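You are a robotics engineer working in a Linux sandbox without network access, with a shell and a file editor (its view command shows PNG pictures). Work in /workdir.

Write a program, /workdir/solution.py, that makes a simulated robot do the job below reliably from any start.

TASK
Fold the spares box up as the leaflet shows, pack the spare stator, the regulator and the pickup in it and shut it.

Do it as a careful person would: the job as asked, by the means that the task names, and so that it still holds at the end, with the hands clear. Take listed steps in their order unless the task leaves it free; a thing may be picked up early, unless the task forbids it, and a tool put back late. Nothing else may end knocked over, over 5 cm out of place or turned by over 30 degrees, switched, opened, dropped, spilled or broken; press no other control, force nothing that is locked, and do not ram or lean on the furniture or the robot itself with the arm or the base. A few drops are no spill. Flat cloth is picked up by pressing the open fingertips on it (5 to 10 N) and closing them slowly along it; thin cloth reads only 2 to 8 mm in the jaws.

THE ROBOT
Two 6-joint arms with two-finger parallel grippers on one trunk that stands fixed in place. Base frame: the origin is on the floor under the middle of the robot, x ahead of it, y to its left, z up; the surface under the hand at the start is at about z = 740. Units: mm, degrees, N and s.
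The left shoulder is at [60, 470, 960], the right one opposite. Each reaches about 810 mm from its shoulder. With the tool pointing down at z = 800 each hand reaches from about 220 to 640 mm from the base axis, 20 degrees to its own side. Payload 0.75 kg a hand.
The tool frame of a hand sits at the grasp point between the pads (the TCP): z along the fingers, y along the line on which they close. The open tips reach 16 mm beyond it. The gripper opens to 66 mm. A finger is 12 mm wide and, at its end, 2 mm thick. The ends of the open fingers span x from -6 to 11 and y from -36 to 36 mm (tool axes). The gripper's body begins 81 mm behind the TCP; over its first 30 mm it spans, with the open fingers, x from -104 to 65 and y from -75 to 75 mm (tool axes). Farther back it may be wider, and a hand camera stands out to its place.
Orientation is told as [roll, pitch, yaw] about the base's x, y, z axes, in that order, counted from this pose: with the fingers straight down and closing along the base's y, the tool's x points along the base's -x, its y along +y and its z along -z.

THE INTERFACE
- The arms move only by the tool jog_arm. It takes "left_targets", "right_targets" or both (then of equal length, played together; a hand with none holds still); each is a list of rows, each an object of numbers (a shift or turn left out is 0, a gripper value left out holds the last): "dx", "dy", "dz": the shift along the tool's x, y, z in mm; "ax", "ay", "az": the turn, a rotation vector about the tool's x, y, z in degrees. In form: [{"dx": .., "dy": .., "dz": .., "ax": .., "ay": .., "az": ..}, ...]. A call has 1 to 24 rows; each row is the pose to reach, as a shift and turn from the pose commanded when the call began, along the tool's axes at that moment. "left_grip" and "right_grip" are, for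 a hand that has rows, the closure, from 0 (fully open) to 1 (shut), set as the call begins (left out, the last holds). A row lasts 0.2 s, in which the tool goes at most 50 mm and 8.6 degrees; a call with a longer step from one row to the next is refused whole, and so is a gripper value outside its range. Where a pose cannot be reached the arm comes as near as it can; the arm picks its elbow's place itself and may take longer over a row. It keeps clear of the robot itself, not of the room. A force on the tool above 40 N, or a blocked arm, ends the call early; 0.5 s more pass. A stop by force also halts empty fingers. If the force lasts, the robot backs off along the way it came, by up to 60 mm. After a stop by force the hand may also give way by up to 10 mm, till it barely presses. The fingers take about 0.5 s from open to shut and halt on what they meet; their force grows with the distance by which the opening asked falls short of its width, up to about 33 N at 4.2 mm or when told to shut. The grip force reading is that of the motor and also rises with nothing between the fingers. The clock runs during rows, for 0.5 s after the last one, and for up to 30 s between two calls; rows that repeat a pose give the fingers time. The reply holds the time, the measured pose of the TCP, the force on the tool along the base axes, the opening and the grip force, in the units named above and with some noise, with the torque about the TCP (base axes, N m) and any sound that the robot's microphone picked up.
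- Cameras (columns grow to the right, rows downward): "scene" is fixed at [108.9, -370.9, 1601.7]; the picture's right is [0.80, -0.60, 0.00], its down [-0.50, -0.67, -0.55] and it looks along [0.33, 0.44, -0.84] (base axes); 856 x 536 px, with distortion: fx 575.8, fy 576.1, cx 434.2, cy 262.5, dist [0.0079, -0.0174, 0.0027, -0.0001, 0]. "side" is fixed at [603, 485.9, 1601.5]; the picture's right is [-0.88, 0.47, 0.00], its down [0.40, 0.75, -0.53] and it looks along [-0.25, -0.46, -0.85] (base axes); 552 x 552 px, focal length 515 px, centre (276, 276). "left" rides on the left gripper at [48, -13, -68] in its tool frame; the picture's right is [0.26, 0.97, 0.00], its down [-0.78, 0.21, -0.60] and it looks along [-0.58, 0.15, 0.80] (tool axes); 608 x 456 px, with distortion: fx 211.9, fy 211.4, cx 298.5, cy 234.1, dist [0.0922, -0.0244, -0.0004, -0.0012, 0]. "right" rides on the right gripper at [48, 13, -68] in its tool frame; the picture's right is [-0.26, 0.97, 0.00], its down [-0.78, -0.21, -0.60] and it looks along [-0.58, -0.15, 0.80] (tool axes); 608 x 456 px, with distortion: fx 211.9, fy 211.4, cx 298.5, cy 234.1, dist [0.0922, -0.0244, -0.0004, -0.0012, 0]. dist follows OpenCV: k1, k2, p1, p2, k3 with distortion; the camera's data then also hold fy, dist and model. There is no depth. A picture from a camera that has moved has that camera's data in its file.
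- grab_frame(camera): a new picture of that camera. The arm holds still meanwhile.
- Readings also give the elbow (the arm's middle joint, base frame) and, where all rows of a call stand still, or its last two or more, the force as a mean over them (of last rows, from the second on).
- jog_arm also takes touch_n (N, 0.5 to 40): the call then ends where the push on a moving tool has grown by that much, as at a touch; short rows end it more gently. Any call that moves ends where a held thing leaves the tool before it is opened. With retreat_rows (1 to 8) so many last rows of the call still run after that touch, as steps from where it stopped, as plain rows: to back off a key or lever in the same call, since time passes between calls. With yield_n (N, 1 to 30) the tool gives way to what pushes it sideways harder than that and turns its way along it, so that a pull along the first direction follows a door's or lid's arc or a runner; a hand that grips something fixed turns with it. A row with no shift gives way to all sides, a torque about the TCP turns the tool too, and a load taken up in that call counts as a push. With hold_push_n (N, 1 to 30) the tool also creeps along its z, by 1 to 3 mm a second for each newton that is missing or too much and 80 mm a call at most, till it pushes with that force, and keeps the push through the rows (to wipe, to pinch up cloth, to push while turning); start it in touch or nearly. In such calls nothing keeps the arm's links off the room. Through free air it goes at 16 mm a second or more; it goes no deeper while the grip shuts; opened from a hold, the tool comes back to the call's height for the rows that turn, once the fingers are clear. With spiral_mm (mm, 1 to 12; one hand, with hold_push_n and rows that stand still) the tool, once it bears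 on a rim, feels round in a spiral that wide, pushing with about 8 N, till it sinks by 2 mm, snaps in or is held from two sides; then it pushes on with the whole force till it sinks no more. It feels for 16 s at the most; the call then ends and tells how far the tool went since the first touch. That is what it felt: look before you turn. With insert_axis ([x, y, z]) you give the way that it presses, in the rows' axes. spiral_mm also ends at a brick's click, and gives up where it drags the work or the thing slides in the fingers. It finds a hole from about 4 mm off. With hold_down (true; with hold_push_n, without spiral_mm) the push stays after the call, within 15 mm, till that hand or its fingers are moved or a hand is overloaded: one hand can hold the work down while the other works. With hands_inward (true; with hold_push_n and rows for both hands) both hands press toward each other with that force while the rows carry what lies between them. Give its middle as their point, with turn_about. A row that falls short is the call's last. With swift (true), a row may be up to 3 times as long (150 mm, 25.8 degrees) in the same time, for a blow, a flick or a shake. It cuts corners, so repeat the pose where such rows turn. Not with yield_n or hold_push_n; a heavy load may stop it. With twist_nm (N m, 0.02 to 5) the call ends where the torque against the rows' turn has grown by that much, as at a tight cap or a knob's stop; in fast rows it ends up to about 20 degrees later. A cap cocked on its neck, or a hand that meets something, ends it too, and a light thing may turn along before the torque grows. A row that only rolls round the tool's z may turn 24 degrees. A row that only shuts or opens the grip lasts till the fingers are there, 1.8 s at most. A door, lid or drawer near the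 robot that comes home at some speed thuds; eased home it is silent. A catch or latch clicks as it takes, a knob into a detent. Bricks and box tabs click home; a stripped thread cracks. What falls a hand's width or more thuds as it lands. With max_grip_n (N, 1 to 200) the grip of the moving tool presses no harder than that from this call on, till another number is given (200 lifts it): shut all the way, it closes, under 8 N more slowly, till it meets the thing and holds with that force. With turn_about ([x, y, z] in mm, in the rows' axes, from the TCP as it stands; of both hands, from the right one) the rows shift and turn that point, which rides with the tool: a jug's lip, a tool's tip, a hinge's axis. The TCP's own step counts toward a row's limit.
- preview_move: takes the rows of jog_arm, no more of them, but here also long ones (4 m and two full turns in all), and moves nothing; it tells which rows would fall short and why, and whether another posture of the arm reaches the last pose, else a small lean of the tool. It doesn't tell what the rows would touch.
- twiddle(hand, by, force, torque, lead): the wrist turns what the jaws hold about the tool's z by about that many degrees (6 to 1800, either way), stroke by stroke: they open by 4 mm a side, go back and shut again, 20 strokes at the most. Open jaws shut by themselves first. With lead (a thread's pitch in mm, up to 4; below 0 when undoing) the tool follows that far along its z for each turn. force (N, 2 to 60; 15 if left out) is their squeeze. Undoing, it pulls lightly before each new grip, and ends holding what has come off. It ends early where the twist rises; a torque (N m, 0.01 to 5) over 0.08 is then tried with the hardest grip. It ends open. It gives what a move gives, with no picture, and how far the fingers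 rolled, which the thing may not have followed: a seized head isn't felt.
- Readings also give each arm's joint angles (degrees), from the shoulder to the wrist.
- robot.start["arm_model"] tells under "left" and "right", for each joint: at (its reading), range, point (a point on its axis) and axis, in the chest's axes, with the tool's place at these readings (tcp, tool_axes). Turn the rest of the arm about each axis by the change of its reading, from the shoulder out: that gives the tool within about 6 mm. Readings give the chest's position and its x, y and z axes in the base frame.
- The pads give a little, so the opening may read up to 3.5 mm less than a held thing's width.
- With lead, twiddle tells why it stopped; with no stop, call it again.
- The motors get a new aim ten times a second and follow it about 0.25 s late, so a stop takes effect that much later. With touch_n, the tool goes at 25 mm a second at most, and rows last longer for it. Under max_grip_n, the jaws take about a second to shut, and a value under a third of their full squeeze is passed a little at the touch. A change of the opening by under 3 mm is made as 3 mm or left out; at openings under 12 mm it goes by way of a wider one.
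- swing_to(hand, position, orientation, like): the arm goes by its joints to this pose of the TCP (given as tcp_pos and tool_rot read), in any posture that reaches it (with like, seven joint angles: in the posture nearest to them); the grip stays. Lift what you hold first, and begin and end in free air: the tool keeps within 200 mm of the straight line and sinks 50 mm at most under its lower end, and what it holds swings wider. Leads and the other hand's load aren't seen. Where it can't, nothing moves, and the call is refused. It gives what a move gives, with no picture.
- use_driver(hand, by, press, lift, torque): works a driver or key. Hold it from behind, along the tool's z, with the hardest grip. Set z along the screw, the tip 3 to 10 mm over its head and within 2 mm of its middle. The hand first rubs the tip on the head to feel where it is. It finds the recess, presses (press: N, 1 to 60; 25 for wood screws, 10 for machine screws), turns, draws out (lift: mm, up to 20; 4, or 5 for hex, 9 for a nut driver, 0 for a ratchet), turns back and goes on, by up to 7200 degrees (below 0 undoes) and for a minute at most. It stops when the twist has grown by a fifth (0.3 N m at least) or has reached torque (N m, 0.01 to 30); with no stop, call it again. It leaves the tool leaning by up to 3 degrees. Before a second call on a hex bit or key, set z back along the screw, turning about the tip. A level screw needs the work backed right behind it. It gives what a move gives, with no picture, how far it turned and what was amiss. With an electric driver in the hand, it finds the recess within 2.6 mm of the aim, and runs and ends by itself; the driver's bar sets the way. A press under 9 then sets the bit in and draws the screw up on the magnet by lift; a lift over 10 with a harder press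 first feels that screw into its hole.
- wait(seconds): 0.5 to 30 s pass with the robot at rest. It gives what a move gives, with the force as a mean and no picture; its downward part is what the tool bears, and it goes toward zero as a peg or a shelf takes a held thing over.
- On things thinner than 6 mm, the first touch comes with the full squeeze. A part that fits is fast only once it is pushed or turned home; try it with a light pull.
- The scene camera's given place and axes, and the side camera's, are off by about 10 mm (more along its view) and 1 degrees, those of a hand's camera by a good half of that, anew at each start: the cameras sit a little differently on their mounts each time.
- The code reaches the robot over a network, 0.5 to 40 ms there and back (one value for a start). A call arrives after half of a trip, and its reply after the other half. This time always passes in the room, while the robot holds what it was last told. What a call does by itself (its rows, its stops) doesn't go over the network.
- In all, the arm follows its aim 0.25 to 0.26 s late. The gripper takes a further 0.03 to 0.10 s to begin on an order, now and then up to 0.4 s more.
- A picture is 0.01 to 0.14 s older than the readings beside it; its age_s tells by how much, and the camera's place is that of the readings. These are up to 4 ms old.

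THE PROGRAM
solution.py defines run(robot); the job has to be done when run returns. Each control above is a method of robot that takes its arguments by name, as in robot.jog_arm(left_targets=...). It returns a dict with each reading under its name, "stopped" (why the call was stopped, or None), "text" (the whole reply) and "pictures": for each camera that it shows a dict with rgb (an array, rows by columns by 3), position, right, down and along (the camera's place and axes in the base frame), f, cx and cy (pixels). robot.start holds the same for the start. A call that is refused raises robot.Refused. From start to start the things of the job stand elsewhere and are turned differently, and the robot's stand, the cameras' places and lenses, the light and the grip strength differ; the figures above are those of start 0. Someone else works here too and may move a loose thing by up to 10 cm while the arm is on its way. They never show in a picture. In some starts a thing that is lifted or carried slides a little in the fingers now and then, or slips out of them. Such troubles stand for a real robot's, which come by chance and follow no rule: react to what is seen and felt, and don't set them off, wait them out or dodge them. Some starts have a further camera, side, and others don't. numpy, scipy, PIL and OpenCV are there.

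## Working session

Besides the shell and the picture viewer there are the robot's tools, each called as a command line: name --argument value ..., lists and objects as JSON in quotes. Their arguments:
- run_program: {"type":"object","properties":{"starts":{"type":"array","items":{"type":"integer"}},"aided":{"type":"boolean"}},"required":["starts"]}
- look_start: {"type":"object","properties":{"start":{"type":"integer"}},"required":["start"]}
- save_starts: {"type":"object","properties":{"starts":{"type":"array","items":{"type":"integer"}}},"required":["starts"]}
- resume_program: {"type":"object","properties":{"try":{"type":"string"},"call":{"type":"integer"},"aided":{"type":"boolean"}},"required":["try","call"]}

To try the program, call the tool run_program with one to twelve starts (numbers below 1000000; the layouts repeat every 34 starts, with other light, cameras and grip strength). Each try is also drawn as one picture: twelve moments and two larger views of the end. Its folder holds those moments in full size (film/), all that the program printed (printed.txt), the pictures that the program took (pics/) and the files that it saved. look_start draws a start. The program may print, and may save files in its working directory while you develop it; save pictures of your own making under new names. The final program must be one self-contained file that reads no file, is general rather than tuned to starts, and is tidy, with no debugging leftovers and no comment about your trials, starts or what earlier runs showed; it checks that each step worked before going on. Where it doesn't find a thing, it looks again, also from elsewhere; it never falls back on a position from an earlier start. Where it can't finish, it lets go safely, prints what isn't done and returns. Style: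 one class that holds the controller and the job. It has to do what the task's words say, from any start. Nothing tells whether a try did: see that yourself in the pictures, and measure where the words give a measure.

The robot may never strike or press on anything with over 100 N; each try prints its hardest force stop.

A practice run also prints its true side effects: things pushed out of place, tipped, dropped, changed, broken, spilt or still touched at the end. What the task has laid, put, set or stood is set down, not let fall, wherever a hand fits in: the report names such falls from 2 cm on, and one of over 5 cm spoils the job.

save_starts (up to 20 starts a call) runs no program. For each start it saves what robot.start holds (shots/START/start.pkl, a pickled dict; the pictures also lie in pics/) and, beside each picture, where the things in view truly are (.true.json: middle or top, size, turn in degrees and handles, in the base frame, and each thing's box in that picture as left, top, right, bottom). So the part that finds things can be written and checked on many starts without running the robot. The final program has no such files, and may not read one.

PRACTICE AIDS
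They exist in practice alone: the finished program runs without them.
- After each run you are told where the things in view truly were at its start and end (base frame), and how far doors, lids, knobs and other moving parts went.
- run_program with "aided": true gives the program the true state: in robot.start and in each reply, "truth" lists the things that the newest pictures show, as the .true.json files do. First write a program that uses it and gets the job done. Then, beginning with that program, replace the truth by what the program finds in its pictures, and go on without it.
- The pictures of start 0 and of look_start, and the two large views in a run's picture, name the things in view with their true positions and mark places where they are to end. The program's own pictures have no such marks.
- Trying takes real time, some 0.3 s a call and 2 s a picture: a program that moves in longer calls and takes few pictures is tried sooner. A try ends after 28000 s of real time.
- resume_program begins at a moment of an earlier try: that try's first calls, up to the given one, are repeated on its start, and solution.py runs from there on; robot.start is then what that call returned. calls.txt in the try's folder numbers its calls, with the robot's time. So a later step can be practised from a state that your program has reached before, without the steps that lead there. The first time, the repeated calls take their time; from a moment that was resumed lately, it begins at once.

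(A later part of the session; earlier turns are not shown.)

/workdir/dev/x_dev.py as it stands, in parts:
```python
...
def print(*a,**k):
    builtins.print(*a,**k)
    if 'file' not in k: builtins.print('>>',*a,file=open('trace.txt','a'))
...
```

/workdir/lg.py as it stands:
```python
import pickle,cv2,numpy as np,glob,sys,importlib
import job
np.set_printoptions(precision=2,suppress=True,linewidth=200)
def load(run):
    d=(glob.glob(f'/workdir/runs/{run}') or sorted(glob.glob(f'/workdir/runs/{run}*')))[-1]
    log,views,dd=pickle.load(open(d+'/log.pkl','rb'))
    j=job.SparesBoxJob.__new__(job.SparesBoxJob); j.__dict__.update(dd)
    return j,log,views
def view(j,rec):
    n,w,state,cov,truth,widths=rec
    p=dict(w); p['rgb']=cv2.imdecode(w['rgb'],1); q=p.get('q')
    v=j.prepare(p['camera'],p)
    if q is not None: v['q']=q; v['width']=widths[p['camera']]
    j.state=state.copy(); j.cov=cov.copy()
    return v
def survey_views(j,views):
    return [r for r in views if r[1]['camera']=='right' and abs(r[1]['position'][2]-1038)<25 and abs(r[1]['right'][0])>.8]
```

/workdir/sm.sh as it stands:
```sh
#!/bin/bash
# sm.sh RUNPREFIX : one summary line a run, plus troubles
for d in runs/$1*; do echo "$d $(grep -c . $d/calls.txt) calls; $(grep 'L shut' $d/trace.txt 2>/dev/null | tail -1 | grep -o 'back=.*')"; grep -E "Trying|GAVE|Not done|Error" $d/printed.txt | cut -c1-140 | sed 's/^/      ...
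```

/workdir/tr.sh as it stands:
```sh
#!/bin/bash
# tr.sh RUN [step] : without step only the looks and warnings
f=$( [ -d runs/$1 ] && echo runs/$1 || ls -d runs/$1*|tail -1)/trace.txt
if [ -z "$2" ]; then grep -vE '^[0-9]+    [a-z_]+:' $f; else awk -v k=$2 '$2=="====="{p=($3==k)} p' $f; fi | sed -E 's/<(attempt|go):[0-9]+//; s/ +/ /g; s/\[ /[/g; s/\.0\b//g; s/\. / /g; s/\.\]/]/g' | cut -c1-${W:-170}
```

run_program --starts '[221,224,207,210,214,234]' --aided true

```text
start 221: the program ran to its end; ended at 1113 s after 722 calls; force stops 0; side effects: none; picture: runs/085_start221/film.png
truly, at the start (base frame, mm): spares box middle [483.0, 232.0, 741.0], turned 6.0 degrees; spare stator middle [539.0, -62.0, 753.0], turned 159.0 degrees; spares box inside top [483.0, 234.0, 743.0], turned 6.0 degrees; regulator middle [327.0, -107.0, 751.0], turned 111.0 degrees; pickup middle [362.0, -25.0, 750.0], turned -175.0 degrees; spares box left side middle [362.0, 219.0, 741.0], turned to 0.0 degrees (shut 90.0, open 0.0); spares box left front ear middle [373.0, 117.0, 741.0], turned to -0.0 degrees (shut 90.0, open 0.0); spares box left back ear middle [351.0, 320.0, 741.0], turned to 0.0 degrees (shut 90.0, open 0.0); spares box front wall middle [494.0, 131.0, 741.0], turned to -0.0 degrees (shut 90.0, open 0.0); spares box back wall middle [472.0, 334.0, 741.0], turned to -0.0 degrees (shut 90.0, open 0.0); spares box wall top middle [498.0, 102.0, 741.0], turned to -0.0 degrees (shut 90.0, open 0.0); spares box inner wall middle [501.0, 74.0, 741.0], turned to -0.0 degrees (shut 90.0, open 0.0); spares box left lid wing middle [350.0, 422.0, 741.0], turned to 0.0 degrees (shut 90.0, open 0.0); spares box right side middle [605.0, 246.0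, 741.0], turned to 0.0 degrees (shut 90.0, open 0.0); spares box lid middle [462.0, 431.0, 741.0], turned to 0.0 degrees (shut 90.0, open 0.0); spares box right front ear middle [616.0, 144.0, 741.0], turned to -0.0 degrees (shut 90.0, open 0.0)
truly, at the end (base frame, mm): spares box middle [393.0, -83.0, 741.0], turned 1.0 degrees; spare stator middle [568.0, -210.0, 753.0], turned 139.0 degrees; spares box inside top [393.0, -81.0, 743.0], turned 1.0 degrees; regulator middle [323.0, -262.0, 751.0], turned 96.0 degrees; pickup middle [428.0, -252.0, 750.0], turned 161.0 degrees; spares box right front ear middle [462.0, -156.0, 767.0], turned to 89.6 degrees (shut 90.0, open 0.0); spares box right side middle [490.0, -82.0, 767.0], turned to 89.2 degrees (shut 90.0, open 0.0); spares box wall top middle [394.0, -156.0, 793.0], turned to 80.7 degrees (shut 90.0, open 0.0); spares box front wall middle [394.0, -160.0, 767.0], turned to 89.5 degrees (shut 90.0, open 0.0); spares box inner wall middle [394.0, -153.0, 769.0], turned to 98.4 degrees (shut 90.0, open 0.0); spares box right back ear middle [461.0, -9.0, 767.0], turned to 89.4 degrees (shut 90.0, open 0.0); spares box right lid wing middle [484.0, 26.0, 851.0], turned to 90.2 degrees (shut 90.0, open 0.0); spares box lid flap middle [392.0, 36.0, 926.0], turned to 68.9 degrees (shut 90.0, open 0.0); spares box back wall middle [392.0, 13.0, 758.0], turned to 39.7 degrees (shut 90.0, open 0.0); spares box lid middle [392.0, 44.0, 845.0], turned to 41.7 degrees (shut 90.0, open 0.0); spares box left side middle [297.0, -84.0, 767.0], turned to 89.2 degrees (shut 90.0, open 0.0)
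truly, parts that move: spares box left side turns from 90 (shut) to 0 (open) degrees: 0 at the start, 0 to 162 on the way, 89.2 at the end; spares box left front ear turns from 90 (shut) to 0 (open) degrees: -0 at the start, -78.9 to 163.7 on the way, 89.6 at the end; spares box left back ear turns from 90 (shut) to 0 (open) degrees: 0 at the start, -78.9 to 163.5 on the way, 89.3 at the end; spares box front wall turns from 90 (shut) to 0 (open) degrees: -0 at the start, -3.1 to 90.6 on the way, 89.5 at the end; spares box back wall turns from 90 (shut) to 0 (open) degrees: -0 at the start, -2.4 to 90.5 on the way, 39.7 at the end; spares box wall top turns from 90 (shut) to 0 (open) degrees: -0 at the start, -0.6 to 98.5 on the way, 80.7 at the end; spares box inner wall turns from 90 (shut) to 0 (open) degrees: -0 at the start, -0 to 109.1 on the way, 98.4 at the end; spares box left lid wing turns from 90 (shut) to 0 (open) degrees: 0 at the start, 0 to 172 on the way, 90.3 at the end
Trying to move the stator out of the way: the stator isn't where it was.
Trying to pack the stator: the jaws missed the stator.
Trying to pack the stator: the stator isn't where it was.
Trying to pack the stator: the stator isn't where it was.
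Trying to pack the stator: the stator isn't where it was.
GAVE UP 16 enough 722

start 224: the program ran to its end; ended at 1189 s after 817 calls; force stops 0; side effects: none; picture: runs/085_start224/film.png
truly, at the start (base frame, mm): spares box middle [498.0, 253.0, 741.0], turned 22.0 degrees; spare stator middle [562.0, -245.0, 753.0], turned 39.0 degrees; spares box inside top [498.0, 255.0, 743.0], turned 22.0 degrees; regulator middle [419.0, -214.0, 751.0], turned 35.0 degrees; pickup middle [443.0, -17.0, 750.0], turned -108.0 degrees; spares box left side middle [385.0, 207.0, 741.0], turned to 0.0 degrees (shut 90.0, open 0.0); spares box left back ear middle [347.0, 301.0, 741.0], turned to 0.0 degrees (shut 90.0, open 0.0); spares box left front ear middle [425.0, 112.0, 741.0], turned to -0.0 degrees (shut 90.0, open 0.0); spares box back wall middle [460.0, 348.0, 741.0], turned to -0.0 degrees (shut 90.0, open 0.0); spares box front wall middle [537.0, 159.0, 741.0], turned to -0.0 degrees (shut 90.0, open 0.0); spares box left lid wing middle [318.0, 398.0, 741.0], turned to 0.0 degrees (shut 90.0, open 0.0); spares box wall top middle [548.0, 132.0, 741.0], turned to -0.0 degrees (shut 90.0, open 0.0); spares box inner wall middle [559.0, 106.0, 741.0], turned to -0.0 degrees (shut 90.0, open 0.0); spares box lid middle [423.0, 438.0, 741.0], turned to 0.0 degrees (shut 90.0, open 0.0); spares box right side middle [611.0, 300.0, 741.0], turned to 0.0 degrees (shut 90.0, open 0.0); spares box right back ear middle [573.0, 394.0, 741.0], turned to 0.0 degrees (shut 90.0, open 0.0)
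truly, at the end (base frame, mm): spares box middle [391.0, -82.0, 741.0], turned 2.0 degrees; spares box inside top [391.0, -80.0, 743.0], turned 2.0 degrees; spares box wall top middle [393.0, -155.0, 793.0], turned to 79.7 degrees (shut 90.0, open 0.0); spares box front wall middle [393.0, -159.0, 767.0], turned to 89.5 degrees (shut 90.0, open 0.0); spares box lid flap middle [393.0, -147.0, 774.0], turned to 88.1 degrees (shut 90.0, open 0.0); spares box inner wall middle [393.0, -152.0, 769.0], turned to 99.3 degrees (shut 90.0, open 0.0); spares box lid middle [390.0, -75.0, 794.0], turned to 91.5 degrees (shut 90.0, open 0.0); spares box left lid wing middle [302.0, -81.0, 775.0], turned to 99.3 degrees (shut 90.0, open 0.0); spares box left side middle [294.0, -85.0, 767.0], turned to 89.9 degrees (shut 90.0, open 0.0); spares box right lid wing middle [482.0, -75.0, 774.0], turned to 90.3 degrees (shut 90.0, open 0.0); spares box right side middle [487.0, -78.0, 767.0], turned to 89.8 degrees (shut 90.0, open 0.0); nozzle cap middle [360.0, -554.0, 757.0], turned 90.0 degrees; nozzle cap middle [426.0, -554.0, 757.0], turned 93.0 degrees; spares box back wall middle [388.0, -4.0, 767.0], turned to 87.5 degrees (shut 90.0, open 0.0); nozzle middle [510.0, -545.0, 764.0], turned 90.0 degrees; nozzle middle [510.0, -595.0, 764.0], turned 90.0 degrees
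truly, parts that move: spares box left side turns from 90 (shut) to 0 (open) degrees: 0 at the start, 0 to 162 on the way, 89.9 at the end; spares box left back ear turns from 90 (shut) to 0 (open) degrees: 0 at the start, -78.9 to 170.2 on the way, 90 at the end; spares box left front ear turns from 90 (shut) to 0 (open) degrees: -0 at the start, -78.9 to 162.3 on the way, 89.6 at the end; spares box back wall turns from 90 (shut) to 0 (open) degrees: -0 at the start, -3.1 to 90.5 on the way, 87.5 at the end; spares box front wall turns from 90 (shut) to 0 (open) degrees: -0 at the start, -3.6 to 90.6 on the way, 89.5 at the end; spares box left lid wing turns from 90 (shut) to 0 (open) degrees: 0 at the start, 0 to 172 on the way, 99.3 at the end; spares box wall top turns from 90 (shut) to 0 (open) degrees: -0 at the start, -0.6 to 98.5 on the way, 79.7 at the end; spares box inner wall turns from 90 (shut) to 0 (open) degrees: -0 at the start, -0 to 109.6 on the way, 99.3 at the end
Trying to shut the box: the box isn't seen where it was.
DONE 817

start 207: the program ran to its end; ended at 1244 s after 882 calls; force stops 0; side effects: none; picture: runs/085_start207/film.png
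truly, at the start (base frame, mm): spares box middle [406.0, 130.0, 741.0], turned 35.0 degrees; spare stator middle [509.0, -146.0, 753.0], turned -3.0 degrees; spares box inside top [405.0, 131.0, 743.0], turned 35.0 degrees; regulator middle [347.0, -235.0, 751.0], turned -127.0 degrees; pickup middle [326.0, -104.0, 750.0], turned 15.0 degrees; spares box left back ear middle [248.0, 144.0, 741.0], turned to 0.0 degrees (shut 90.0, open 0.0); spares box back wall middle [348.0, 214.0, 741.0], turned to -0.0 degrees (shut 90.0, open 0.0); spares box left side middle [306.0, 60.0, 741.0], turned to 0.0 degrees (shut 90.0, open 0.0); spares box left lid wing middle [199.0, 233.0, 741.0], turned to 0.0 degrees (shut 90.0, open 0.0); spares box lid middle [293.0, 294.0, 741.0], turned to -0.0 degrees (shut 90.0, open 0.0); spares box left front ear middle [364.0, -24.0, 741.0], turned to -0.0 degrees (shut 90.0, open 0.0); spares box front wall middle [464.0, 46.0, 741.0], turned to -0.0 degrees (shut 90.0, open 0.0); spares box right back ear middle [449.0, 283.0, 741.0], turned to 0.0 degrees (shut 90.0, open 0.0); spares box right side middle [507.0, 199.0, 741.0], turned to 0.0 degrees (shut 90.0, open 0.0); spares box wall top middle [481.0, 22.0, 741.0], turned to -0.0 degrees (shut 90.0, open 0.0); spares box inner wall middle [497.0, -2.0, 741.0], turned to -0.0 degrees (shut 90.0, open 0.0)
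truly, at the end (base frame, mm): spares box middle [398.0, -89.0, 741.0], turned 3.0 degrees; spares box inside top [398.0, -88.0, 743.0], turned 3.0 degrees; spares box wall top middle [403.0, -163.0, 793.0], turned to 80.2 degrees (shut 90.0, open 0.0); spares box front wall middle [403.0, -166.0, 767.0], turned to 89.5 degrees (shut 90.0, open 0.0); spares box lid flap middle [402.0, -155.0, 774.0], turned to 88.1 degrees (shut 90.0, open 0.0); spares box inner wall middle [402.0, -159.0, 769.0], turned to 98.9 degrees (shut 90.0, open 0.0); spares box lid middle [398.0, -82.0, 794.0], turned to 91.5 degrees (shut 90.0, open 0.0); spares box left lid wing middle [306.0, -91.0, 774.0], turned to 88.9 degrees (shut 90.0, open 0.0); spares box left side middle [302.0, -95.0, 767.0], turned to 89.8 degrees (shut 90.0, open 0.0); spares box right lid wing middle [490.0, -81.0, 774.0], turned to 90.0 degrees (shut 90.0, open 0.0); spares box right side middle [495.0, -84.0, 767.0], turned to 89.7 degrees (shut 90.0, open 0.0); spares box back wall middle [394.0, -12.0, 767.0], turned to 87.5 degrees (shut 90.0, open 0.0); nozzle cap middle [376.0, -604.0, 757.0], turned 93.0 degrees; nozzle cap middle [310.0, -604.0, 757.0], turned 90.0 degrees; nozzle middle [460.0, -595.0, 764.0], turned 90.0 degrees; nozzle middle [460.0, -645.0, 764.0], turned 90.0 degrees
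truly, parts that move: spares box left back ear turns from 90 (shut) to 0 (open) degrees: 0 at the start, -78.9 to 164.9 on the way, 89.7 at the end; spares box back wall turns from 90 (shut) to 0 (open) degrees: -0 at the start, -5.3 to 90.5 on the way, 87.5 at the end; spares box left side turns from 90 (shut) to 0 (open) degrees: 0 at the start, 0 to 161.8 on the way, 89.8 at the end; spares box left lid wing turns from 90 (shut) to 0 (open) degrees: 0 at the start, 0 to 172 on the way, 88.9 at the end; spares box lid turns from 90 (shut) to 0 (open) degrees: -0 at the start, -0.4 to 92.5 on the way, 91.5 at the end; spares box left front ear turns from 90 (shut) to 0 (open) degrees: -0 at the start, -78.9 to 163.7 on the way, 89.6 at the end; spares box front wall turns from 90 (shut) to 0 (open) degrees: -0 at the start, -10.5 to 90.5 on the way, 89.5 at the end; spares box right back ear turns from 90 (shut) to 0 (open) degrees: 0 at the start, -78.8 to 164 on the way, 89.4 at the end
DONE 882

start 210: the program ran to its end; ended at 1184 s after 833 calls; force stops 1, the hardest at 40 N; side effects: none; picture: runs/085_start210/film.png
truly, at the start (base frame, mm): spares box middle [326.0, 153.0, 741.0], turned -13.0 degrees; spare stator middle [498.0, -229.0, 753.0], turned 180.0 degrees; spares box inside top [327.0, 155.0, 743.0], turned -13.0 degrees; regulator middle [517.0, -107.0, 751.0], turned -11.0 degrees; pickup middle [288.0, -97.0, 750.0], turned -65.0 degrees; spares box back wall middle [349.0, 253.0, 741.0], turned to -0.0 degrees (shut 90.0, open 0.0); spares box right back ear middle [468.0, 225.0, 741.0], turned to 0.0 degrees (shut 90.0, open 0.0); spares box right side middle [446.0, 126.0, 741.0], turned to 0.0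 degrees (shut 90.0, open 0.0); spares box inner wall middle [291.0, -2.0, 741.0], turned to -0.0 degrees (shut 90.0, open 0.0); spares box lid middle [371.0, 348.0, 741.0], turned to 0.0 degrees (shut 90.0, open 0.0); spares box wall top middle [297.0, 25.0, 741.0], turned to -0.0 degrees (shut 90.0, open 0.0); spares box left back ear middle [230.0, 280.0, 741.0], turned to 0.0 degrees (shut 90.0, open 0.0); spares box right lid wing middle [480.0, 326.0, 741.0], turned to 0.0 degrees (shut 90.0, open 0.0); spares box left side middle [207.0, 181.0, 741.0], turned to 0.0 degrees (shut 90.0, open 0.0); spares box right front ear middle [423.0, 26.0, 741.0], turned to -0.0 degrees (shut 90.0, open 0.0); spares box front wall middle [304.0, 54.0, 741.0], turned to -0.0 degrees (shut 90.0, open 0.0)
truly, at the end (base frame, mm): spares box middle [387.0, -94.0, 741.0], turned 1.0 degrees; spares box inside top [386.0, -92.0, 743.0], turned 1.0 degrees; spares box wall top middle [387.0, -167.0, 793.0], turned to 80.2 degrees (shut 90.0, open 0.0); spares box front wall middle [387.0, -171.0, 767.0], turned to 89.5 degrees (shut 90.0, open 0.0); spares box inner wall middle [387.0, -163.0, 769.0], turned to 98.9 degrees (shut 90.0, open 0.0); spares box lid flap middle [387.0, -159.0, 772.0], turned to 87.8 degrees (shut 90.0, open 0.0); spares box lid middle [386.0, -87.0, 793.0], turned to 91.9 degrees (shut 90.0, open 0.0); spares box left lid wing middle [294.0, -91.0, 773.0], turned to 89.7 degrees (shut 90.0, open 0.0); spares box left side middle [290.0, -95.0, 767.0], turned to 89.9 degrees (shut 90.0, open 0.0); spares box right lid wing middle [479.0, -89.0, 773.0], turned to 89.8 degrees (shut 90.0, open 0.0); spares box right side middle [483.0, -93.0, 767.0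], turned to 89.7 degrees (shut 90.0, open 0.0); nozzle middle [410.0, -545.0, 764.0], turned 90.0 degrees; nozzle cap middle [326.0, -554.0, 757.0], turned 93.0 degrees; leaflet middle [663.0, 272.0, 873.0], turned -89.0 degrees; nozzle cap middle [260.0, -554.0, 757.0], turned 90.0 degrees; spares box back wall middle [386.0, -16.0, 767.0], turned to 87.7 degrees (shut 90.0, open 0.0)
truly, parts that move: spares box back wall turns from 90 (shut) to 0 (open) degrees: -0 at the start, -3.5 to 90.6 on the way, 87.7 at the end; spares box right back ear turns from 90 (shut) to 0 (open) degrees: 0 at the start, -78.3 to 163 on the way, 89.5 at the end; spares box right side turns from 90 (shut) to 0 (open) degrees: 0 at the start, 0 to 161.1 on the way, 89.7 at the end; spares box inner wall turns from 90 (shut) to 0 (open) degrees: -0 at the start, -0 to 110.6 on the way, 98.9 at the end; spares box lid turns from 90 (shut) to 0 (open) degrees: 0 at the start, -0.3 to 92.4 on the way, 91.9 at the end; spares box wall top turns from 90 (shut) to 0 (open) degrees: -0 at the start, -0.6 to 98.4 on the way, 80.2 at the end; spares box left back ear turns from 90 (shut) to 0 (open) degrees: 0 at the start, -78.9 to 172 on the way, 91.7 at the end; spares box right lid wing turns from 90 (shut) to 0 (open) degrees: 0 at the start, 0 to 172 on the way, 89.8 at the end
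Trying to turn the ears in: stopped in row 7 (left hand): the force on the tool passed its limit at 40 N (the readings are from after the stop); the commanded pose is now the measured one.
DONE 833

start 214: the program ran to its end; ended at 1348 s after 956 calls; force stops 0; side effects: none; picture: runs/085_start214/film.png
truly, at the start (base frame, mm): spares box middle [402.0, 144.0, 741.0], turned -1.0 degrees; spare stator middle [562.0, -126.0, 753.0], turned 50.0 degrees; spares box inside top [402.0, 146.0, 743.0], turned -1.0 degrees; regulator middle [425.0, -99.0, 751.0], turned 68.0 degrees; pickup middle [337.0, -192.0, 750.0], turned 164.0 degrees; spares box left side middle [280.0, 146.0, 741.0], turned to 0.0 degrees (shut 90.0, open 0.0); spares box left front ear middle [278.0, 44.0, 741.0], turned to -0.0 degrees (shut 90.0, open 0.0); spares box left back ear middle [282.0, 248.0, 741.0], turned to 0.0 degrees (shut 90.0, open 0.0); spares box front wall middle [400.0, 42.0, 741.0], turned to -0.0 degrees (shut 90.0, open 0.0); spares box back wall middle [404.0, 246.0, 741.0], turned to -0.0 degrees (shut 90.0, open 0.0); spares box wall top middle [400.0, 13.0, 741.0], turned to -0.0 degrees (shut 90.0, open 0.0); spares box inner wall middle [399.0, -16.0, 741.0], turned to -0.0 degrees (shut 90.0, open 0.0); spares box right side middle [524.0, 142.0, 741.0], turned to 0.0 degrees (shut 90.0, open 0.0); spares box left lid wing middle [294.0, 348.0, 741.0], turned to 0.0 degrees (shut 90.0, open 0.0); spares box lid middle [406.0, 343.0, 741.0], turned to 0.0 degrees (shut 90.0, open 0.0); spares box right front ear middle [522.0, 39.0, 741.0], turned to -0.0 degrees (shut 90.0, open 0.0)
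truly, at the end (base frame, mm): spares box middle [387.0, -84.0, 741.0], turned 1.0 degrees; spares box inside top [387.0, -82.0, 743.0], turned 1.0 degrees; spares box wall top middle [389.0, -157.0, 793.0], turned to 79.8 degrees (shut 90.0, open 0.0); spares box front wall middle [389.0, -160.0, 767.0], turned to 89.5 degrees (shut 90.0, open 0.0); spares box lid flap middle [389.0, -149.0, 773.0], turned to 87.7 degrees (shut 90.0, open 0.0); spares box inner wall middle [389.0, -153.0, 769.0], turned to 99.3 degrees (shut 90.0, open 0.0); spares box lid middle [387.0, -76.0, 793.0], turned to 92.0 degrees (shut 90.0, open 0.0); spares box left lid wing middle [295.0, -82.0, 774.0], turned to 88.3 degrees (shut 90.0, open 0.0); spares box left side middle [291.0, -86.0, 767.0], turned to 89.9 degrees (shut 90.0, open 0.0); spares box right lid wing middle [480.0, -78.0, 774.0], turned to 88.4 degrees (shut 90.0, open 0.0); spares box right side middle [484.0, -82.0, 767.0], turned to 90.0 degrees (shut 90.0, open 0.0); nozzle cap middle [376.0, -554.0, 757.0], turned 93.0 degrees; nozzle cap middle [310.0, -554.0, 757.0], turned 90.0 degrees; nozzle middle [460.0, -545.0, 764.0], turned 90.0 degrees; spares box back wall middle [386.0, -6.0, 767.0], turned to 87.5 degrees (shut 90.0, open 0.0); nozzle middle [460.0, -595.0, 764.0], turned 90.0 degrees
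truly, parts that move: spares box left side turns from 90 (shut) to 0 (open) degrees: 0 at the start, 0 to 161.8 on the way, 89.9 at the end; spares box left front ear turns from 90 (shut) to 0 (open) degrees: -0 at the start, -78.9 to 162.2 on the way, 89.6 at the end; spares box left back ear turns from 90 (shut) to 0 (open) degrees: 0 at the start, -78.9 to 162.2 on the way, 89.5 at the end; spares box front wall turns from 90 (shut) to 0 (open) degrees: -0 at the start, -2.2 to 90.6 on the way, 89.5 at the end; spares box back wall turns from 90 (shut) to 0 (open) degrees: -0 at the start, -2.3 to 90.5 on the way, 87.5 at the end; spares box wall top turns from 90 (shut) to 0 (open) degrees: -0 at the start, -0.6 to 98.5 on the way, 79.8 at the end; spares box inner wall turns from 90 (shut) to 0 (open) degrees: -0 at the start, -0 to 109.7 on the way, 99.3 at the end; spares box right side turns from 90 (shut) to 0 (open) degrees: 0 at the start, 0 to 161.6 on the way, 90 at the end
Trying to raise the far side: the side+ doesn't stay up.
DONE 956

start 234: the program ran to its end; ended at 1197 s after 805 calls; force stops 0; side effects: none; picture: runs/085_start234/film.png
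truly, at the start (base frame, mm): spares box middle [381.0, -17.0, 741.0], turned 35.0 degrees; spare stator middle [502.0, -373.0, 753.0], turned 78.0 degrees; spares box inside top [380.0, -16.0, 743.0], turned 35.0 degrees; regulator middle [294.0, -235.0, 751.0], turned -1.0 degrees; pickup middle [337.0, -368.0, 750.0], turned 32.0 degrees; spares box left side middle [282.0, -88.0, 741.0], turned to 0.0 degrees (shut 90.0, open 0.0); spares box left back ear middle [223.0, -4.0, 741.0], turned to 0.0 degrees (shut 90.0, open 0.0); spares box back wall middle [322.0, 66.0, 741.0], turned to -0.0 degrees (shut 90.0, open 0.0); spares box left front ear middle [341.0, -171.0, 741.0], turned to -0.0 degrees (shut 90.0, open 0.0); spares box left lid wing middle [173.0, 84.0, 741.0], turned to 0.0 degrees (shut 90.0, open 0.0); spares box front wall middle [440.0, -101.0, 741.0], turned to -0.0 degrees (shut 90.0, open 0.0); spares box lid middle [266.0, 146.0, 741.0], turned to -0.0 degrees (shut 90.0, open 0.0); spares box wall top middle [457.0, -124.0, 741.0], turned to -0.0 degrees (shut 90.0, open 0.0); spares box right side middle [481.0, 53.0, 741.0], turned to 0.0 degrees (shut 90.0, open 0.0); spares box right back ear middle [422.0, 136.0, 741.0], turned to 0.0 degrees (shut 90.0, open 0.0); spares box inner wall middle [473.0, -148.0, 741.0], turned to -0.0 degrees (shut 90.0, open 0.0)
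truly, at the end (base frame, mm): spares box middle [394.0, -84.0, 741.0], turned 0.0 degrees; spares box inside top [394.0, -82.0, 743.0], turned 0.0 degrees; spares box wall top middle [394.0, -158.0, 793.0], turned to 80.0 degrees (shut 90.0, open 0.0); spares box front wall middle [394.0, -161.0, 767.0], turned to 89.5 degrees (shut 90.0, open 0.0); spares box lid flap middle [394.0, -149.0, 774.0], turned to 88.0 degrees (shut 90.0, open 0.0); spares box inner wall middle [394.0, -154.0, 769.0], turned to 99.1 degrees (shut 90.0, open 0.0); spares box lid middle [394.0, -77.0, 794.0], turned to 91.6 degrees (shut 90.0, open 0.0); spares box left lid wing middle [301.0, -81.0, 774.0], turned to 88.2 degrees (shut 90.0, open 0.0); spares box left side middle [297.0, -84.0, 767.0], turned to 89.9 degrees (shut 90.0, open 0.0); spares box right lid wing middle [486.0, -80.0, 774.0], turned to 88.9 degrees (shut 90.0, open 0.0); spares box right side middle [490.0, -84.0, 767.0], turned to 89.8 degrees (shut 90.0, open 0.0); spares box back wall middle [394.0, -6.0, 767.0], turned to 87.4 degrees (shut 90.0, open 0.0)
truly, parts that move: spares box left side turns from 90 (shut) to 0 (open) degrees: 0 at the start, 0 to 161.7 on the way, 89.9 at the end; spares box left back ear turns from 90 (shut) to 0 (open) degrees: 0 at the start, -78.9 to 164 on the way, 89.4 at the end; spares box back wall turns from 90 (shut) to 0 (open) degrees: -0 at the start, -2.8 to 90.5 on the way, 87.4 at the end; spares box left front ear turns from 90 (shut) to 0 (open) degrees: -0 at the start, -78.9 to 163.5 on the way, 89.6 at the end; spares box left lid wing turns from 90 (shut) to 0 (open) degrees: 0 at the start, 0 to 172 on the way, 88.2 at the end; spares box front wall turns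 from 90 (shut) to 0 (open) degrees: -0 at the start, -1.6 to 90.6 on the way, 89.5 at the end; spares box lid turns from 90 (shut) to 0 (open) degrees: -0 at the start, -0.3 to 92.8 on the way, 91.6 at the end; spares box wall top turns from 90 (shut) to 0 (open) degrees: -0 at the start, -0.5 to 98.4 on the way, 80 at the end
Trying to pack the stator: stopped in row 4 (right hand): the held thing left the tool; the commanded pose is now the measured one.
DONE 805
```

```bash
cd /workdir; ./sm.sh 085; W=190 ./tr.sh 085_start221 16 | head -70; grep -n "stator" runs/085_start221/trace.txt | head -20 | cut -c1-200
```

```text
runs/085_start207 882 calls; back=88/88 lid=96/92
runs/085_start210 833 calls; back=87/88 lid=92/92
     Trying to turn the ears in: stopped in row 7 (left hand): the force on the tool passed its limit at 40 N (the readings are from after the st
runs/085_start214 956 calls; back=86/88 lid=91/92
     Trying to raise the far side: the side+ doesn't stay up.
runs/085_start221 722 calls; 
     Trying to move the stator out of the way: the stator isn't where it was.
     Trying to pack the stator: the jaws missed the stator.
     Trying to pack the stator: the stator isn't where it was.
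     Trying to pack the stator: the stator isn't where it was.
     Trying to pack the stator: the stator isn't where it was.
     GAVE UP 16 enough 722
runs/085_start224 817 calls; back=87/88 lid=92/92
     Trying to shut the box: the box isn't seen where it was.
runs/085_start234 805 calls; back=93/87 lid=84/92
     Trying to pack the stator: stopped in row 4 (right hand): the held thing left the tool; the commanded pose is now the measured one.
643 ===== 16 pack the stator ('stator',) 939 31:33
649 P stator 0.71 [540 -263] err -1,2,0 tilt 0
652 pick:1344<pack:1412 r tip [168.3 -184 9.6] miss [-0.3 -1.2 -0.6] F [1 1 2] w 43.5
>> Trying to pack the stator: the jaws missed the stator.
653 LETGO None
655 let_go:1660<let_go:1797 r tip [168.2 -184.2 72.6] miss [-1.2 -0.4 -0.4] F [1 -1 -1] w 0
662 L search:900<relocate:923 4 301 0.7 [392.8 -81.8 1.1] [393, -83] 1 
662 L search:900<relocate:923 4 304 0.71 [392.8 -81.9 1.1] [393, -83] 1 
666 P stator 0.31 [555 -238] err -13,-28,4 tilt 0
>> Trying to pack the stator: the stator isn't where it was.
666 LETGO None
668 let_go:1660<let_go:1797 r tip [168.1 -206.2 138.7] miss [0.1 0.5 -0.3] F [1 0 -2] w 43.5
674 L search:900<relocate:923 4 301 0.7 [392.8 -81.9 1.1] [393, -83] 1 
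674 L search:900<relocate:923 4 304 0.71 [392.8 -81.9 1.1] [393, -83] 1 
685 S pickup 0.92 [429 -253] err 1,-1,1 tilt 0 | regulator 0.81 [324 -263] err 1,-1,0 tilt 0 | stator 0.63 [569 -210] err 1,0,2 tilt 0
693 S pickup 0.92 [429 -253] err 1,-1,1 tilt 0 | stator 0.85 [569 -209] err 1,1,0 tilt 0 | regulator 0.81 [324 -263] err 1,-1,0 tilt 0
698 P stator 0.34 [566 -209] err -2,1,-8 tilt 0
>> Trying to pack the stator: the stator isn't where it was.
698 LETGO None
701 let_go:1660<let_go:1797 r tip [160.4 -99.3 135.1] miss [-0 0.6 2.3] F [-0 1 -2] w 43.5
707 L search:900<relocate:923 4 431 0.7 [392.8 -81.8 1.1] [393, -83] 1 
707 L search:900<relocate:923 4 431 0.7 [392.9 -81.7 1.1] [393, -83] 1 
717 S pickup 0.91 [428 -253] err 0,-1,1 tilt 0 | stator 0.83 [569 -209] err 1,1,2 tilt 0 | regulator 0.82 [324 -264] err 1,-2,0 tilt 0
722 P stator 0.29 [567 -210] err -1,0,-4 tilt 0
>> Trying to pack the stator: the stator isn't where it was.
722 LETGO None
>> GAVE UP 16 enough 722
6:40 S pickup 0.92 [361. -28.] err -1,-3,1 tilt 0 | regulator 0.89 [ 326. -111.] err -1,-4,-1 tilt 0 | stator 0.85 [540. -61.] err 1,1,0 tilt 0
15:54 ===== 3 move the stator out of the way ('stator',) 105.2 21:51
16:60 P stator 0.33 [532. -60.] err -7,2,4 tilt 0
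17:>> Trying to move the stator out of the way: the stator isn't where it was.
22:78 S pickup 0.92 [361. -27.] err -1,-2,-1 tilt 0 | stator 0.85 [539. -60.] err 0,2,0 tilt 0 | regulator 0.80 [ 323. -263.] err 0,-1,0 tilt 0
23:83 P stator 0.81 [538. -60.] err -1,2,0 tilt 0
312:643 ===== 16 pack the stator ('stator',) 939.0 31:33
313:649 P stator 0.71 [ 540. -263.] err -1,2,0 tilt 0
315:>> Trying to pack the stator: the jaws missed the stator.
320:666 P stator 0.31 [ 555. -238.] err -13,-28,4 tilt 0
321:>> Trying to pack the stator: the stator isn't where it was.
326:685 S pickup 0.92 [ 429. -253.] err 1,-1,1 tilt 0 | regulator 0.81 [ 324. -263.] err 1,-1,0 tilt 0 | stator 0.63 [ 569. -210.] err 1,0,2 tilt 0
327:693 S pickup 0.92 [ 429. -253.] err 1,-1,1 tilt 0 | stator 0.85 [ 569. -209.] err 1,1,0 tilt 0 | regulator 0.81 [ 324. -263.] err 1,-1,0 tilt 0
328:698 P stator 0.34 [ 566. -209.] err -2,1,-8 tilt 0
329:>> Trying to pack the stator: the stator isn't where it was.
334:717 S pickup 0.91 [ 428. -253.] err 0,-1,1 tilt 0 | stator 0.83 [ 569. -209.] err 1,1,2 tilt 0 | regulator 0.82 [ 324. -264.] err 1,-2,0 tilt 0
335:722 P stator 0.29 [ 567. -210.] err -1,0,-4 tilt 0
336:>> Trying to pack the stator: the stator isn't where it was.
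```

```bash
cd /workdir; cat pv.py; python3 pv.py 085_start221 stator 60 83 666 698 722
```

```text
from lg import *
# pv.py RUN part call... : view with the matched part's outline and the map
j,log,views=load(sys.argv[1]); part=sys.argv[2]; ims=[]
for n in map(int,sys.argv[3:]):
    k=[i for i,r in enumerate(views) if r[0]<=n][-1]; r=views[k]; v=view(j,r); im=v['rgb'][:,:,::-1].copy()
    t=r[4][{'stator':'spare stator'}.get(part,part)]
    m=j.match_part(v,part,np.r_[t['centre'][:2],0],40); print(r[0],m,t['centre'],t['yaw'],t.get('size'))
    eye=j.camera_pose(v)
    im=cv2.resize(im,None,fx=2,fy=2,interpolation=cv2.INTER_CUBIC)
    for (x,y,yaw),col in (((m[1],m[2],m[3]),(0,0,255)),((*t['centre'][:2],t['yaw']),(0,255,0))):
        for o,f,top,*_ in j.solids(part)[:2]:
            P=o@j.turn([0,0,-yaw])[:2,:2]+(x,y)
            for z in (f,top):
                px=j.project(v,eye,np.c_[P,np.full(len(P),j.floor_under((x,y))+z)])*2+.5
                cv2.polylines(im,[np.round(px).astype(np.int32)],True,col,1)
    c=px.mean(0).astype(int); c=np.clip(c,(300,250),(im.shape[1]-300,im.shape[0]-250))
    ims.append(im[c[1]-250:c[1]+250,c[0]-300:c[0]+300])
cv2.imwrite('m.png',np.hstack(ims))
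60 (0.3270251154899597, np.float64(532.0), np.float64(-60.0), 28) [539.0, -62.0, 753.0] 159.0 [80.0, 80.0, 26.0]
83 (0.8124950528144836, np.float64(538.0), np.float64(-60.0), 24) [539.0, -62.0, 753.0] 159.0 [80.0, 80.0, 26.0]
666 (0.0, np.float64(568.0), np.float64(-210.0), 0.0) [568.0, -210.0, 753.0] 139.0 [80.0, 80.0, 26.0]
698 (0.3369792401790619, np.float64(566.0), np.float64(-209.0), -4) [568.0, -210.0, 753.0] 139.0 [80.0, 80.0, 26.0]
722 (0.28895682096481323, np.float64(567.0), np.float64(-210.0), 0) [568.0, -210.0, 753.0] 139.0 [80.0, 80.0, 26.0]
```

View /workdir/m.png

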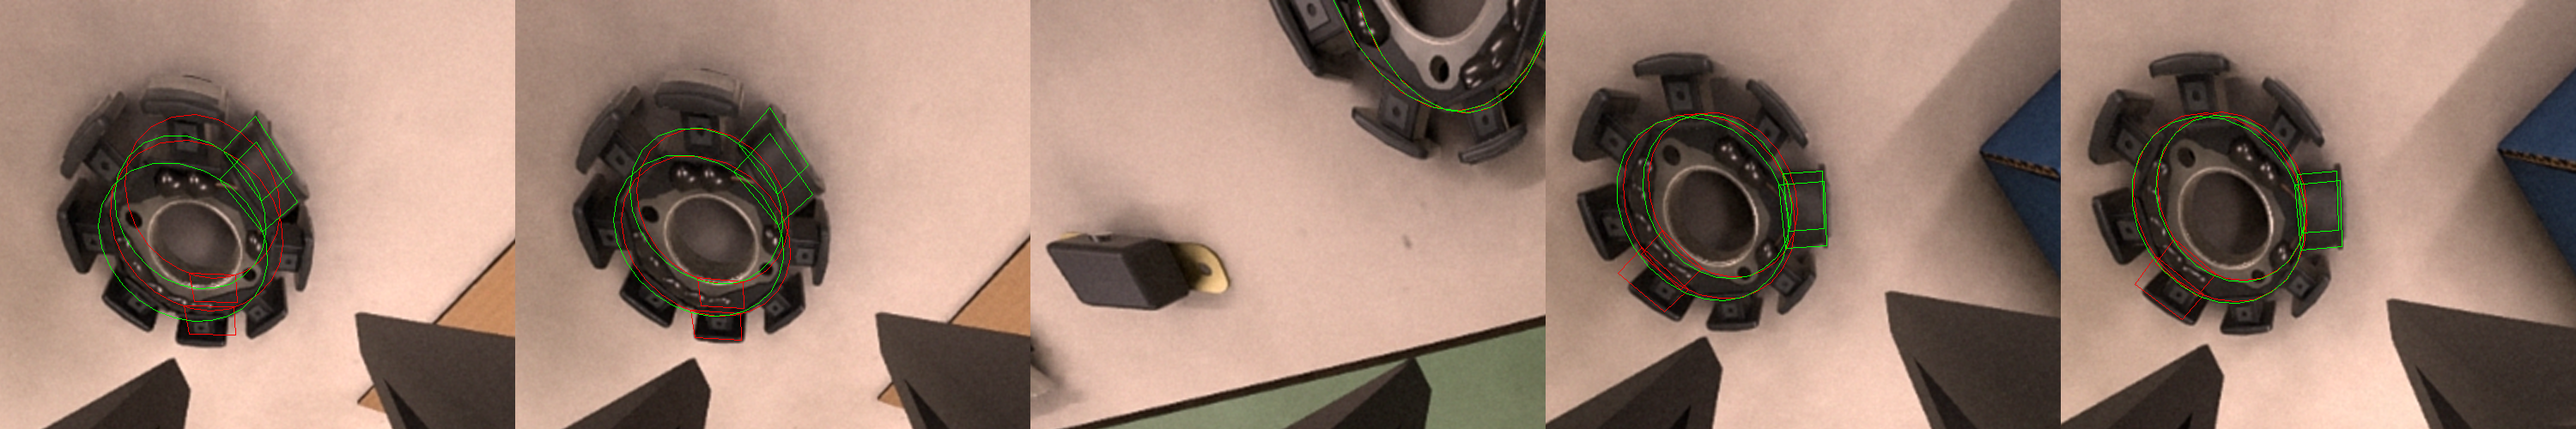

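```bash
cd /workdir; cat lg.py; cat > t35.py <<'E'
from lg import *
import glob
def white_of(rgb):
    rgb = cv2.GaussianBlur(rgb.astype(np.float32), (0, 0), 0.7)
    light, spread = rgb.mean(2), np.ptp(rgb, axis=2) / (rgb.mean(2) + 1)
    pale = (spread < 0.25) & (light < 250)
    w=np.median(rgb[pale & (light >= np.percentile(light[pale], 80))], axis=0)
    return w, pale.mean(), np.percentile(light,98)
j,log,views=load('085_start221')
for r in views:
    if r[1]['camera']=='right' and (r[0]<90 or r[0]>640):
        v=view(j,r); w,p,l=white_of(v['rgb']); print(r[0],w.round(),(w/w.mean()).round(2).tolist(),round(p,2),round(l))
E
python3 t35.py | awk 'NR%2==0 || /^(60|83|698|722) /' | head -40
```

```text
import pickle,cv2,numpy as np,glob,sys,importlib
import job
np.set_printoptions(precision=2,suppress=True,linewidth=200)
def load(run):
    d=(glob.glob(f'/workdir/runs/{run}') or sorted(glob.glob(f'/workdir/runs/{run}*')))[-1]
    log,views,dd=pickle.load(open(d+'/log.pkl','rb'))
    j=job.SparesBoxJob.__new__(job.SparesBoxJob); j.__dict__.update(dd)
    return j,log,views
def view(j,rec):
    n,w,state,cov,truth,widths=rec
    p=dict(w); p['rgb']=cv2.imdecode(w['rgb'],1); q=p.get('q')
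    v=j.prepare(p['camera'],p)
    if q is not None: v['q']=q; v['width']=widths[p['camera']]
    j.state=state.copy(); j.cov=cov.copy()
    return v
def survey_views(j,views):
    return [r for r in views if r[1]['camera']=='right' and abs(r[1]['position'][2]-1038)<25 and abs(r[1]['right'][0])>.8]
20 [254. 238. 218.] [1.0700000524520874, 1.0099999904632568, 0.9200000166893005] 0.08 229
25 [222. 190. 181.] [1.1200000047683716, 0.9599999785423279, 0.9100000262260437] 0.11 215
34 [254. 234. 214.] [1.090000033378601, 1.0, 0.9100000262260437] 0.16 233
38 [254. 227. 207.] [1.1100000143051147, 0.9900000095367432, 0.8999999761581421] 0.1 226
45 [254. 248. 227.] [1.0499999523162842, 1.0199999809265137, 0.9300000071525574] 0.14 236
60 [255. 251. 230.] [1.0399999618530273, 1.0199999809265137, 0.9399999976158142] 0.1 243
66 [254. 225. 206.] [1.1100000143051147, 0.9800000190734863, 0.8999999761581421] 0.06 219
74 [254. 233. 213.] [1.090000033378601, 1.0, 0.9100000262260437] 0.15 232
78 [254. 238. 217.] [1.0800000429153442, 1.0099999904632568, 0.9200000166893005] 0.14 235
83 [255. 242. 221.] [1.059999942779541, 1.0099999904632568, 0.9200000166893005] 0.09 236
641 [133. 113. 112.] [1.1100000143051147, 0.949999988079071, 0.9399999976158142] 0.16 141
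660 [185. 158. 150.] [1.1299999952316284, 0.9599999785423279, 0.9100000262260437] 0.17 201
672 [177. 171. 141.] [1.0800000429153442, 1.0499999523162842, 0.8700000047683716] 0.15 197
681 [254. 227. 207.] [1.1100000143051147, 0.9900000095367432, 0.8999999761581421] 0.11 224
685 [254. 241. 220.] [1.0700000524520874, 1.0099999904632568, 0.9200000166893005] 0.13 237
689 [255. 239. 218.] [1.0700000524520874, 1.0099999904632568, 0.9200000166893005] 0.08 234
693 [254. 229. 210.] [1.100000023841858, 0.9900000095367432, 0.9100000262260437] 0.13 225
698 [255. 241. 221.] [1.0700000524520874, 1.0099999904632568, 0.9200000166893005] 0.05 232
705 [254. 236. 216.] [1.0800000429153442, 1.0, 0.9200000166893005] 0.09 225
713 [254. 234. 213.] [1.090000033378601, 1.0, 0.9100000262260437] 0.12 228
717 [254. 238. 217.] [1.0800000429153442, 1.0099999904632568, 0.9200000166893005] 0.12 234
722 [254. 252. 231.] [1.0399999618530273, 1.0299999713897705, 0.9399999976158142] 0.08 239
```

```bash
cd /workdir; cat > t36.py <<'E'
from lg import *
import glob,os
def cast(rgb):
    rgb = cv2.GaussianBlur(rgb.astype(np.float32), (0, 0), 0.7).reshape(-1,3)
    light, spread = rgb.mean(1), np.ptp(rgb, axis=1) / (rgb.mean(1) + 1)
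    pale = (spread < 0.42) & (rgb.max(1) < 250)
    w=np.median(rgb[pale & (light >= np.percentile(light[pale], 80))], axis=0)
    return w/w.mean()
out=[]
for d in sorted(glob.glob('runs/08[35]*')+glob.glob('runs/07[68]*')):
    j,log,views=load(os.path.basename(d)); row=os.path.basename(d)
    for cam in ('left','right','scene','side'):
        V=[r for r in views if r[1]['camera']==cam]
        if not V: continue
        C=np.array([cast(cv2.imdecode(r[1]['rgb'],1)) for r in V[:1]+V[1::6]])
        m=np.median(C,0); rb=np.log(C[:,0]/C[:,2])
        row+=f' |{cam[:2]} {m[0]:.2f} {m[1]:.2f} {m[2]:.2f} d0 {rb[0]-np.median(rb):+.2f} mx {np.abs(rb-np.median(rb)).max():.2f}'
    print(row)
E
python3 t36.py
```

```text
076_start53 |le 1.00 1.01 0.99 d0 -0.01 mx 0.04 |ri 0.97 1.02 1.01 d0 +0.00 mx 0.39 |sc 0.94 1.02 1.04 d0 -0.00 mx 0.00 |si 0.96 1.01 1.03 d0 +0.00 mx 0.00
076_start55 |le 1.05 1.02 0.93 d0 -0.01 mx 0.04 |ri 1.03 1.02 0.95 d0 -0.00 mx 0.06 |sc 1.08 1.01 0.92 d0 +0.00 mx 0.00 |si 1.03 1.02 0.96 d0 +0.00 mx 0.00
076_start56 |le 1.06 1.02 0.93 d0 -0.02 mx 0.11 |ri 1.04 1.08 0.87 d0 -0.03 mx 0.08 |sc 1.08 1.02 0.90 d0 +0.00 mx 0.00 |si 1.05 1.02 0.93 d0 -0.01 mx 0.01
076_start57 |le 1.02 1.01 0.97 d0 -0.01 mx 0.10 |ri 1.01 1.01 0.98 d0 -0.00 mx 0.06 |sc 1.04 1.01 0.95 d0 +0.00 mx 0.00 |si 1.02 1.02 0.96 d0 +0.00 mx 0.00
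076_start58 |le 0.95 1.01 1.04 d0 -0.01 mx 0.12 |ri 0.99 1.01 1.00 d0 +0.00 mx 0.37 |sc 0.97 1.00 1.03 d0 +0.00 mx 0.00 |si 0.99 1.00 1.01 d0 +0.00 mx 0.00
076_start59 |le 1.05 1.00 0.95 d0 -0.03 mx 0.04 |ri 1.01 1.01 0.98 d0 +0.00 mx 0.05 |sc 1.05 1.02 0.93 d0 -0.00 mx 0.00 |si 1.00 1.01 0.99 d0 -0.00 mx 0.00
076_start60 |le 1.02 1.02 0.96 d0 -0.02 mx 0.03 |ri 1.04 1.01 0.94 d0 -0.02 mx 0.06 |sc 1.05 1.01 0.94 d0 -0.01 mx 0.01 |si 1.01 1.01 0.98 d0 -0.00 mx 0.00
076_start61 |le 1.00 1.01 0.98 d0 -0.01 mx 0.05 |ri 1.02 1.01 0.97 d0 +0.00 mx 0.26 |sc 0.96 1.02 1.02 d0 +0.00 mx 0.00 |si 1.00 1.01 0.98 d0 +0.00 mx 0.00
078_start63 |le 0.97 1.01 1.02 d0 -0.00 mx 0.03 |ri 1.14 0.98 0.88 d0 +0.01 mx 0.07 |sc 1.03 1.02 0.95 d0 +0.00 mx 0.00 |si 1.05 1.01 0.94 d0 +0.00 mx 0.00
078_start65 |le 1.05 1.02 0.93 d0 -0.01 mx 0.03 |ri 1.07 1.02 0.91 d0 +0.00 mx 0.07 |sc 1.07 1.01 0.93 d0 -0.00 mx 0.00 |si 1.10 1.01 0.89 d0 -0.00 mx 0.00
078_start66 |le 1.03 1.00 0.97 d0 -0.01 mx 0.05 |ri 1.02 1.00 0.98 d0 +0.00 mx 0.07 |sc 1.01 1.00 0.99 d0 -0.00 mx 0.00 |si 0.98 1.00 1.02 d0 +0.00 mx 0.01
078_start70 |le 1.00 1.01 0.99 d0 -0.01 mx 0.11 |ri 1.01 1.02 0.98 d0 -0.01 mx 0.22 |sc 1.02 1.02 0.97 d0 +0.00 mx 0.00 |si 0.99 1.02 0.98 d0 +0.00 mx 0.00
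078_start73 |le 1.05 1.02 0.94 d0 -0.01 mx 0.01 |ri 1.08 1.01 0.91 d0 -0.00 mx 0.08 |sc 1.06 1.02 0.92 d0 +0.00 mx 0.00 |si 1.07 1.02 0.92 d0 -0.00 mx 0.00
078_start75 |le 0.99 0.97 1.04 d0 -0.01 mx 0.42 |ri 1.04 1.03 0.93 d0 -0.00 mx 0.06 |sc 1.05 1.02 0.93 d0 +0.00 mx 0.00 |si 1.05 1.02 0.93 d0 +0.00 mx 0.00
078_start79 |le 1.01 1.01 0.97 d0 +0.00 mx 0.05 |ri 1.03 1.01 0.96 d0 +0.00 mx 0.06 |sc 1.04 1.00 0.95 d0 +0.00 mx 0.00 |si 0.98 1.01 1.01 d0 +0.00 mx 0.00
078_start94 |le 1.02 1.01 0.97 d0 -0.01 mx 0.04 |ri 1.05 1.00 0.95 d0 -0.01 mx 0.05 |sc 1.05 1.00 0.95 d0 +0.00 mx 0.00 |si 1.04 1.01 0.96 d0 -0.00 mx 0.01
083_start102 |le 1.01 1.00 0.99 d0 -0.01 mx 0.05 |ri 1.00 1.01 0.99 d0 -0.01 mx 0.40 |sc 1.01 1.00 0.99 d0 -0.00 mx 0.00 |si 0.96 1.02 1.02 d0 +0.00 mx 0.00
083_start103 |le 0.99 1.02 0.99 d0 -0.03 mx 0.41 |ri 1.05 1.01 0.95 d0 +0.01 mx 0.08 |sc 1.05 1.01 0.94 d0 +0.00 mx 0.00 |si 1.01 1.01 0.98 d0 -0.00 mx 0.00
083_start105 |le 1.02 1.00 0.98 d0 -0.01 mx 0.12 |ri 1.01 1.01 0.98 d0 -0.00 mx 0.30 |sc 1.01 1.01 0.98 d0 -0.00 mx 0.01 |si 1.02 1.01 0.97 d0 +0.00 mx 0.00
083_start110 |le 1.05 0.99 0.96 d0 -0.00 mx 0.03 |ri 1.04 0.99 0.96 d0 -0.01 mx 0.07 |sc 1.03 1.00 0.98 d0 -0.00 mx 0.00 |si 1.03 1.00 0.97 d0 -0.00 mx 0.00
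083_start111 |le 1.03 1.00 0.98 d0 -0.01 mx 0.12 |ri 1.05 1.00 0.95 d0 +0.00 mx 0.07 |sc 1.02 1.01 0.96 d0 +0.00 mx 0.00 |si 1.01 1.00 0.98 d0 +0.00 mx 0.00
083_start114 |le 1.08 1.00 0.92 d0 -0.01 mx 0.02 |ri 1.06 1.00 0.94 d0 -0.00 mx 0.06 |sc 1.00 1.01 0.98 d0 -0.00 mx 0.00 |si 1.01 1.01 0.99 d0 +0.00 mx 0.01
083_start115 |le 1.01 1.01 0.97 d0 -0.02 mx 0.04 |ri 1.00 1.01 0.98 d0 -0.01 mx 0.10 |sc 1.01 1.01 0.98 d0 +0.00 mx 0.01 |si 1.02 1.01 0.97 d0 +0.01 mx 0.01
083_start118 |le 1.03 1.01 0.96 d0 -0.01 mx 0.12 |ri 1.04 1.01 0.95 d0 -0.00 mx 0.05 |sc 1.07 1.00 0.93 d0 -0.00 mx 0.00 |si 1.08 0.99 0.93 d0 -0.00 mx 0.00
083_start122 |le 1.05 1.03 0.92 d0 -0.01 mx 0.05 |ri 1.08 1.02 0.90 d0 -0.00 mx 0.01 |sc 1.04 1.02 0.94 d0 -0.00 mx 0.00 |si 1.04 1.03 0.93 d0 +0.00 mx 0.00
083_start129 |le 1.00 1.02 0.98 d0 +0.00 mx 0.02 |ri 1.02 1.02 0.96 d0 -0.00 mx 0.24 |sc 1.01 1.01 0.98 d0 +0.00 mx 0.00 |si 1.01 1.02 0.98 d0 +0.00 mx 0.00
083_start132 |le 1.02 1.01 0.97 d0 -0.01 mx 0.04 |ri 1.04 1.00 0.95 d0 -0.02 mx 0.07 |sc 1.05 1.00 0.95 d0 -0.00 mx 0.00 |si 1.05 1.00 0.95 d0 +0.00 mx 0.01
083_start135 |le 1.02 1.01 0.96 d0 -0.01 mx 0.06 |ri 1.02 1.01 0.96 d0 -0.01 mx 0.09 |sc 1.02 1.02 0.96 d0 -0.00 mx 0.00 |si 1.05 1.01 0.94 d0 +0.00 mx 0.00
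085_start207 |le 0.97 1.02 1.02 d0 -0.02 mx 0.41 |ri 0.99 1.02 0.99 d0 -0.01 mx 0.31 |sc 0.98 1.02 1.00 d0 -0.00 mx 0.00 |si 1.01 1.01 0.98 d0 -0.00 mx 0.00
085_start210 |le 1.03 1.01 0.96 d0 -0.01 mx 0.06 |ri 1.04 1.01 0.94 d0 +0.00 mx 0.05 |sc 1.05 1.01 0.94 d0 -0.00 mx 0.01 |si 1.03 1.01 0.96 d0 +0.00 mx 0.00
085_start214 |le 1.08 1.01 0.90 d0 -0.02 mx 0.02 |ri 1.10 1.01 0.90 d0 +0.00 mx 0.03 |sc 1.01 1.02 0.97 d0 +0.00 mx 0.00 |si 1.08 1.01 0.91 d0 -0.00 mx 0.00
085_start221 |le 1.03 0.99 0.98 d0 -0.01 mx 0.22 |ri 1.16 0.97 0.87 d0 -0.00 mx 0.04 |sc 0.96 1.00 1.04 d0 -0.00 mx 0.00 |si 1.00 1.00 1.00 d0 -0.00 mx 0.00
085_start224 |le 1.02 1.01 0.97 d0 -0.01 mx 0.23 |ri 1.03 1.01 0.96 d0 -0.01 mx 0.06 |sc 1.04 1.01 0.95 d0 +0.00 mx 0.00 |si 1.03 1.00 0.97 d0 -0.01 mx 0.01
085_start234 |le 1.02 1.00 0.98 d0 -0.00 mx 0.05 |ri 1.00 1.00 1.00 d0 -0.00 mx 0.40 |sc 1.03 1.00 0.97 d0 +0.00 mx 0.00 |si 1.01 1.00 0.98 d0 +0.00 mx 0.00
```

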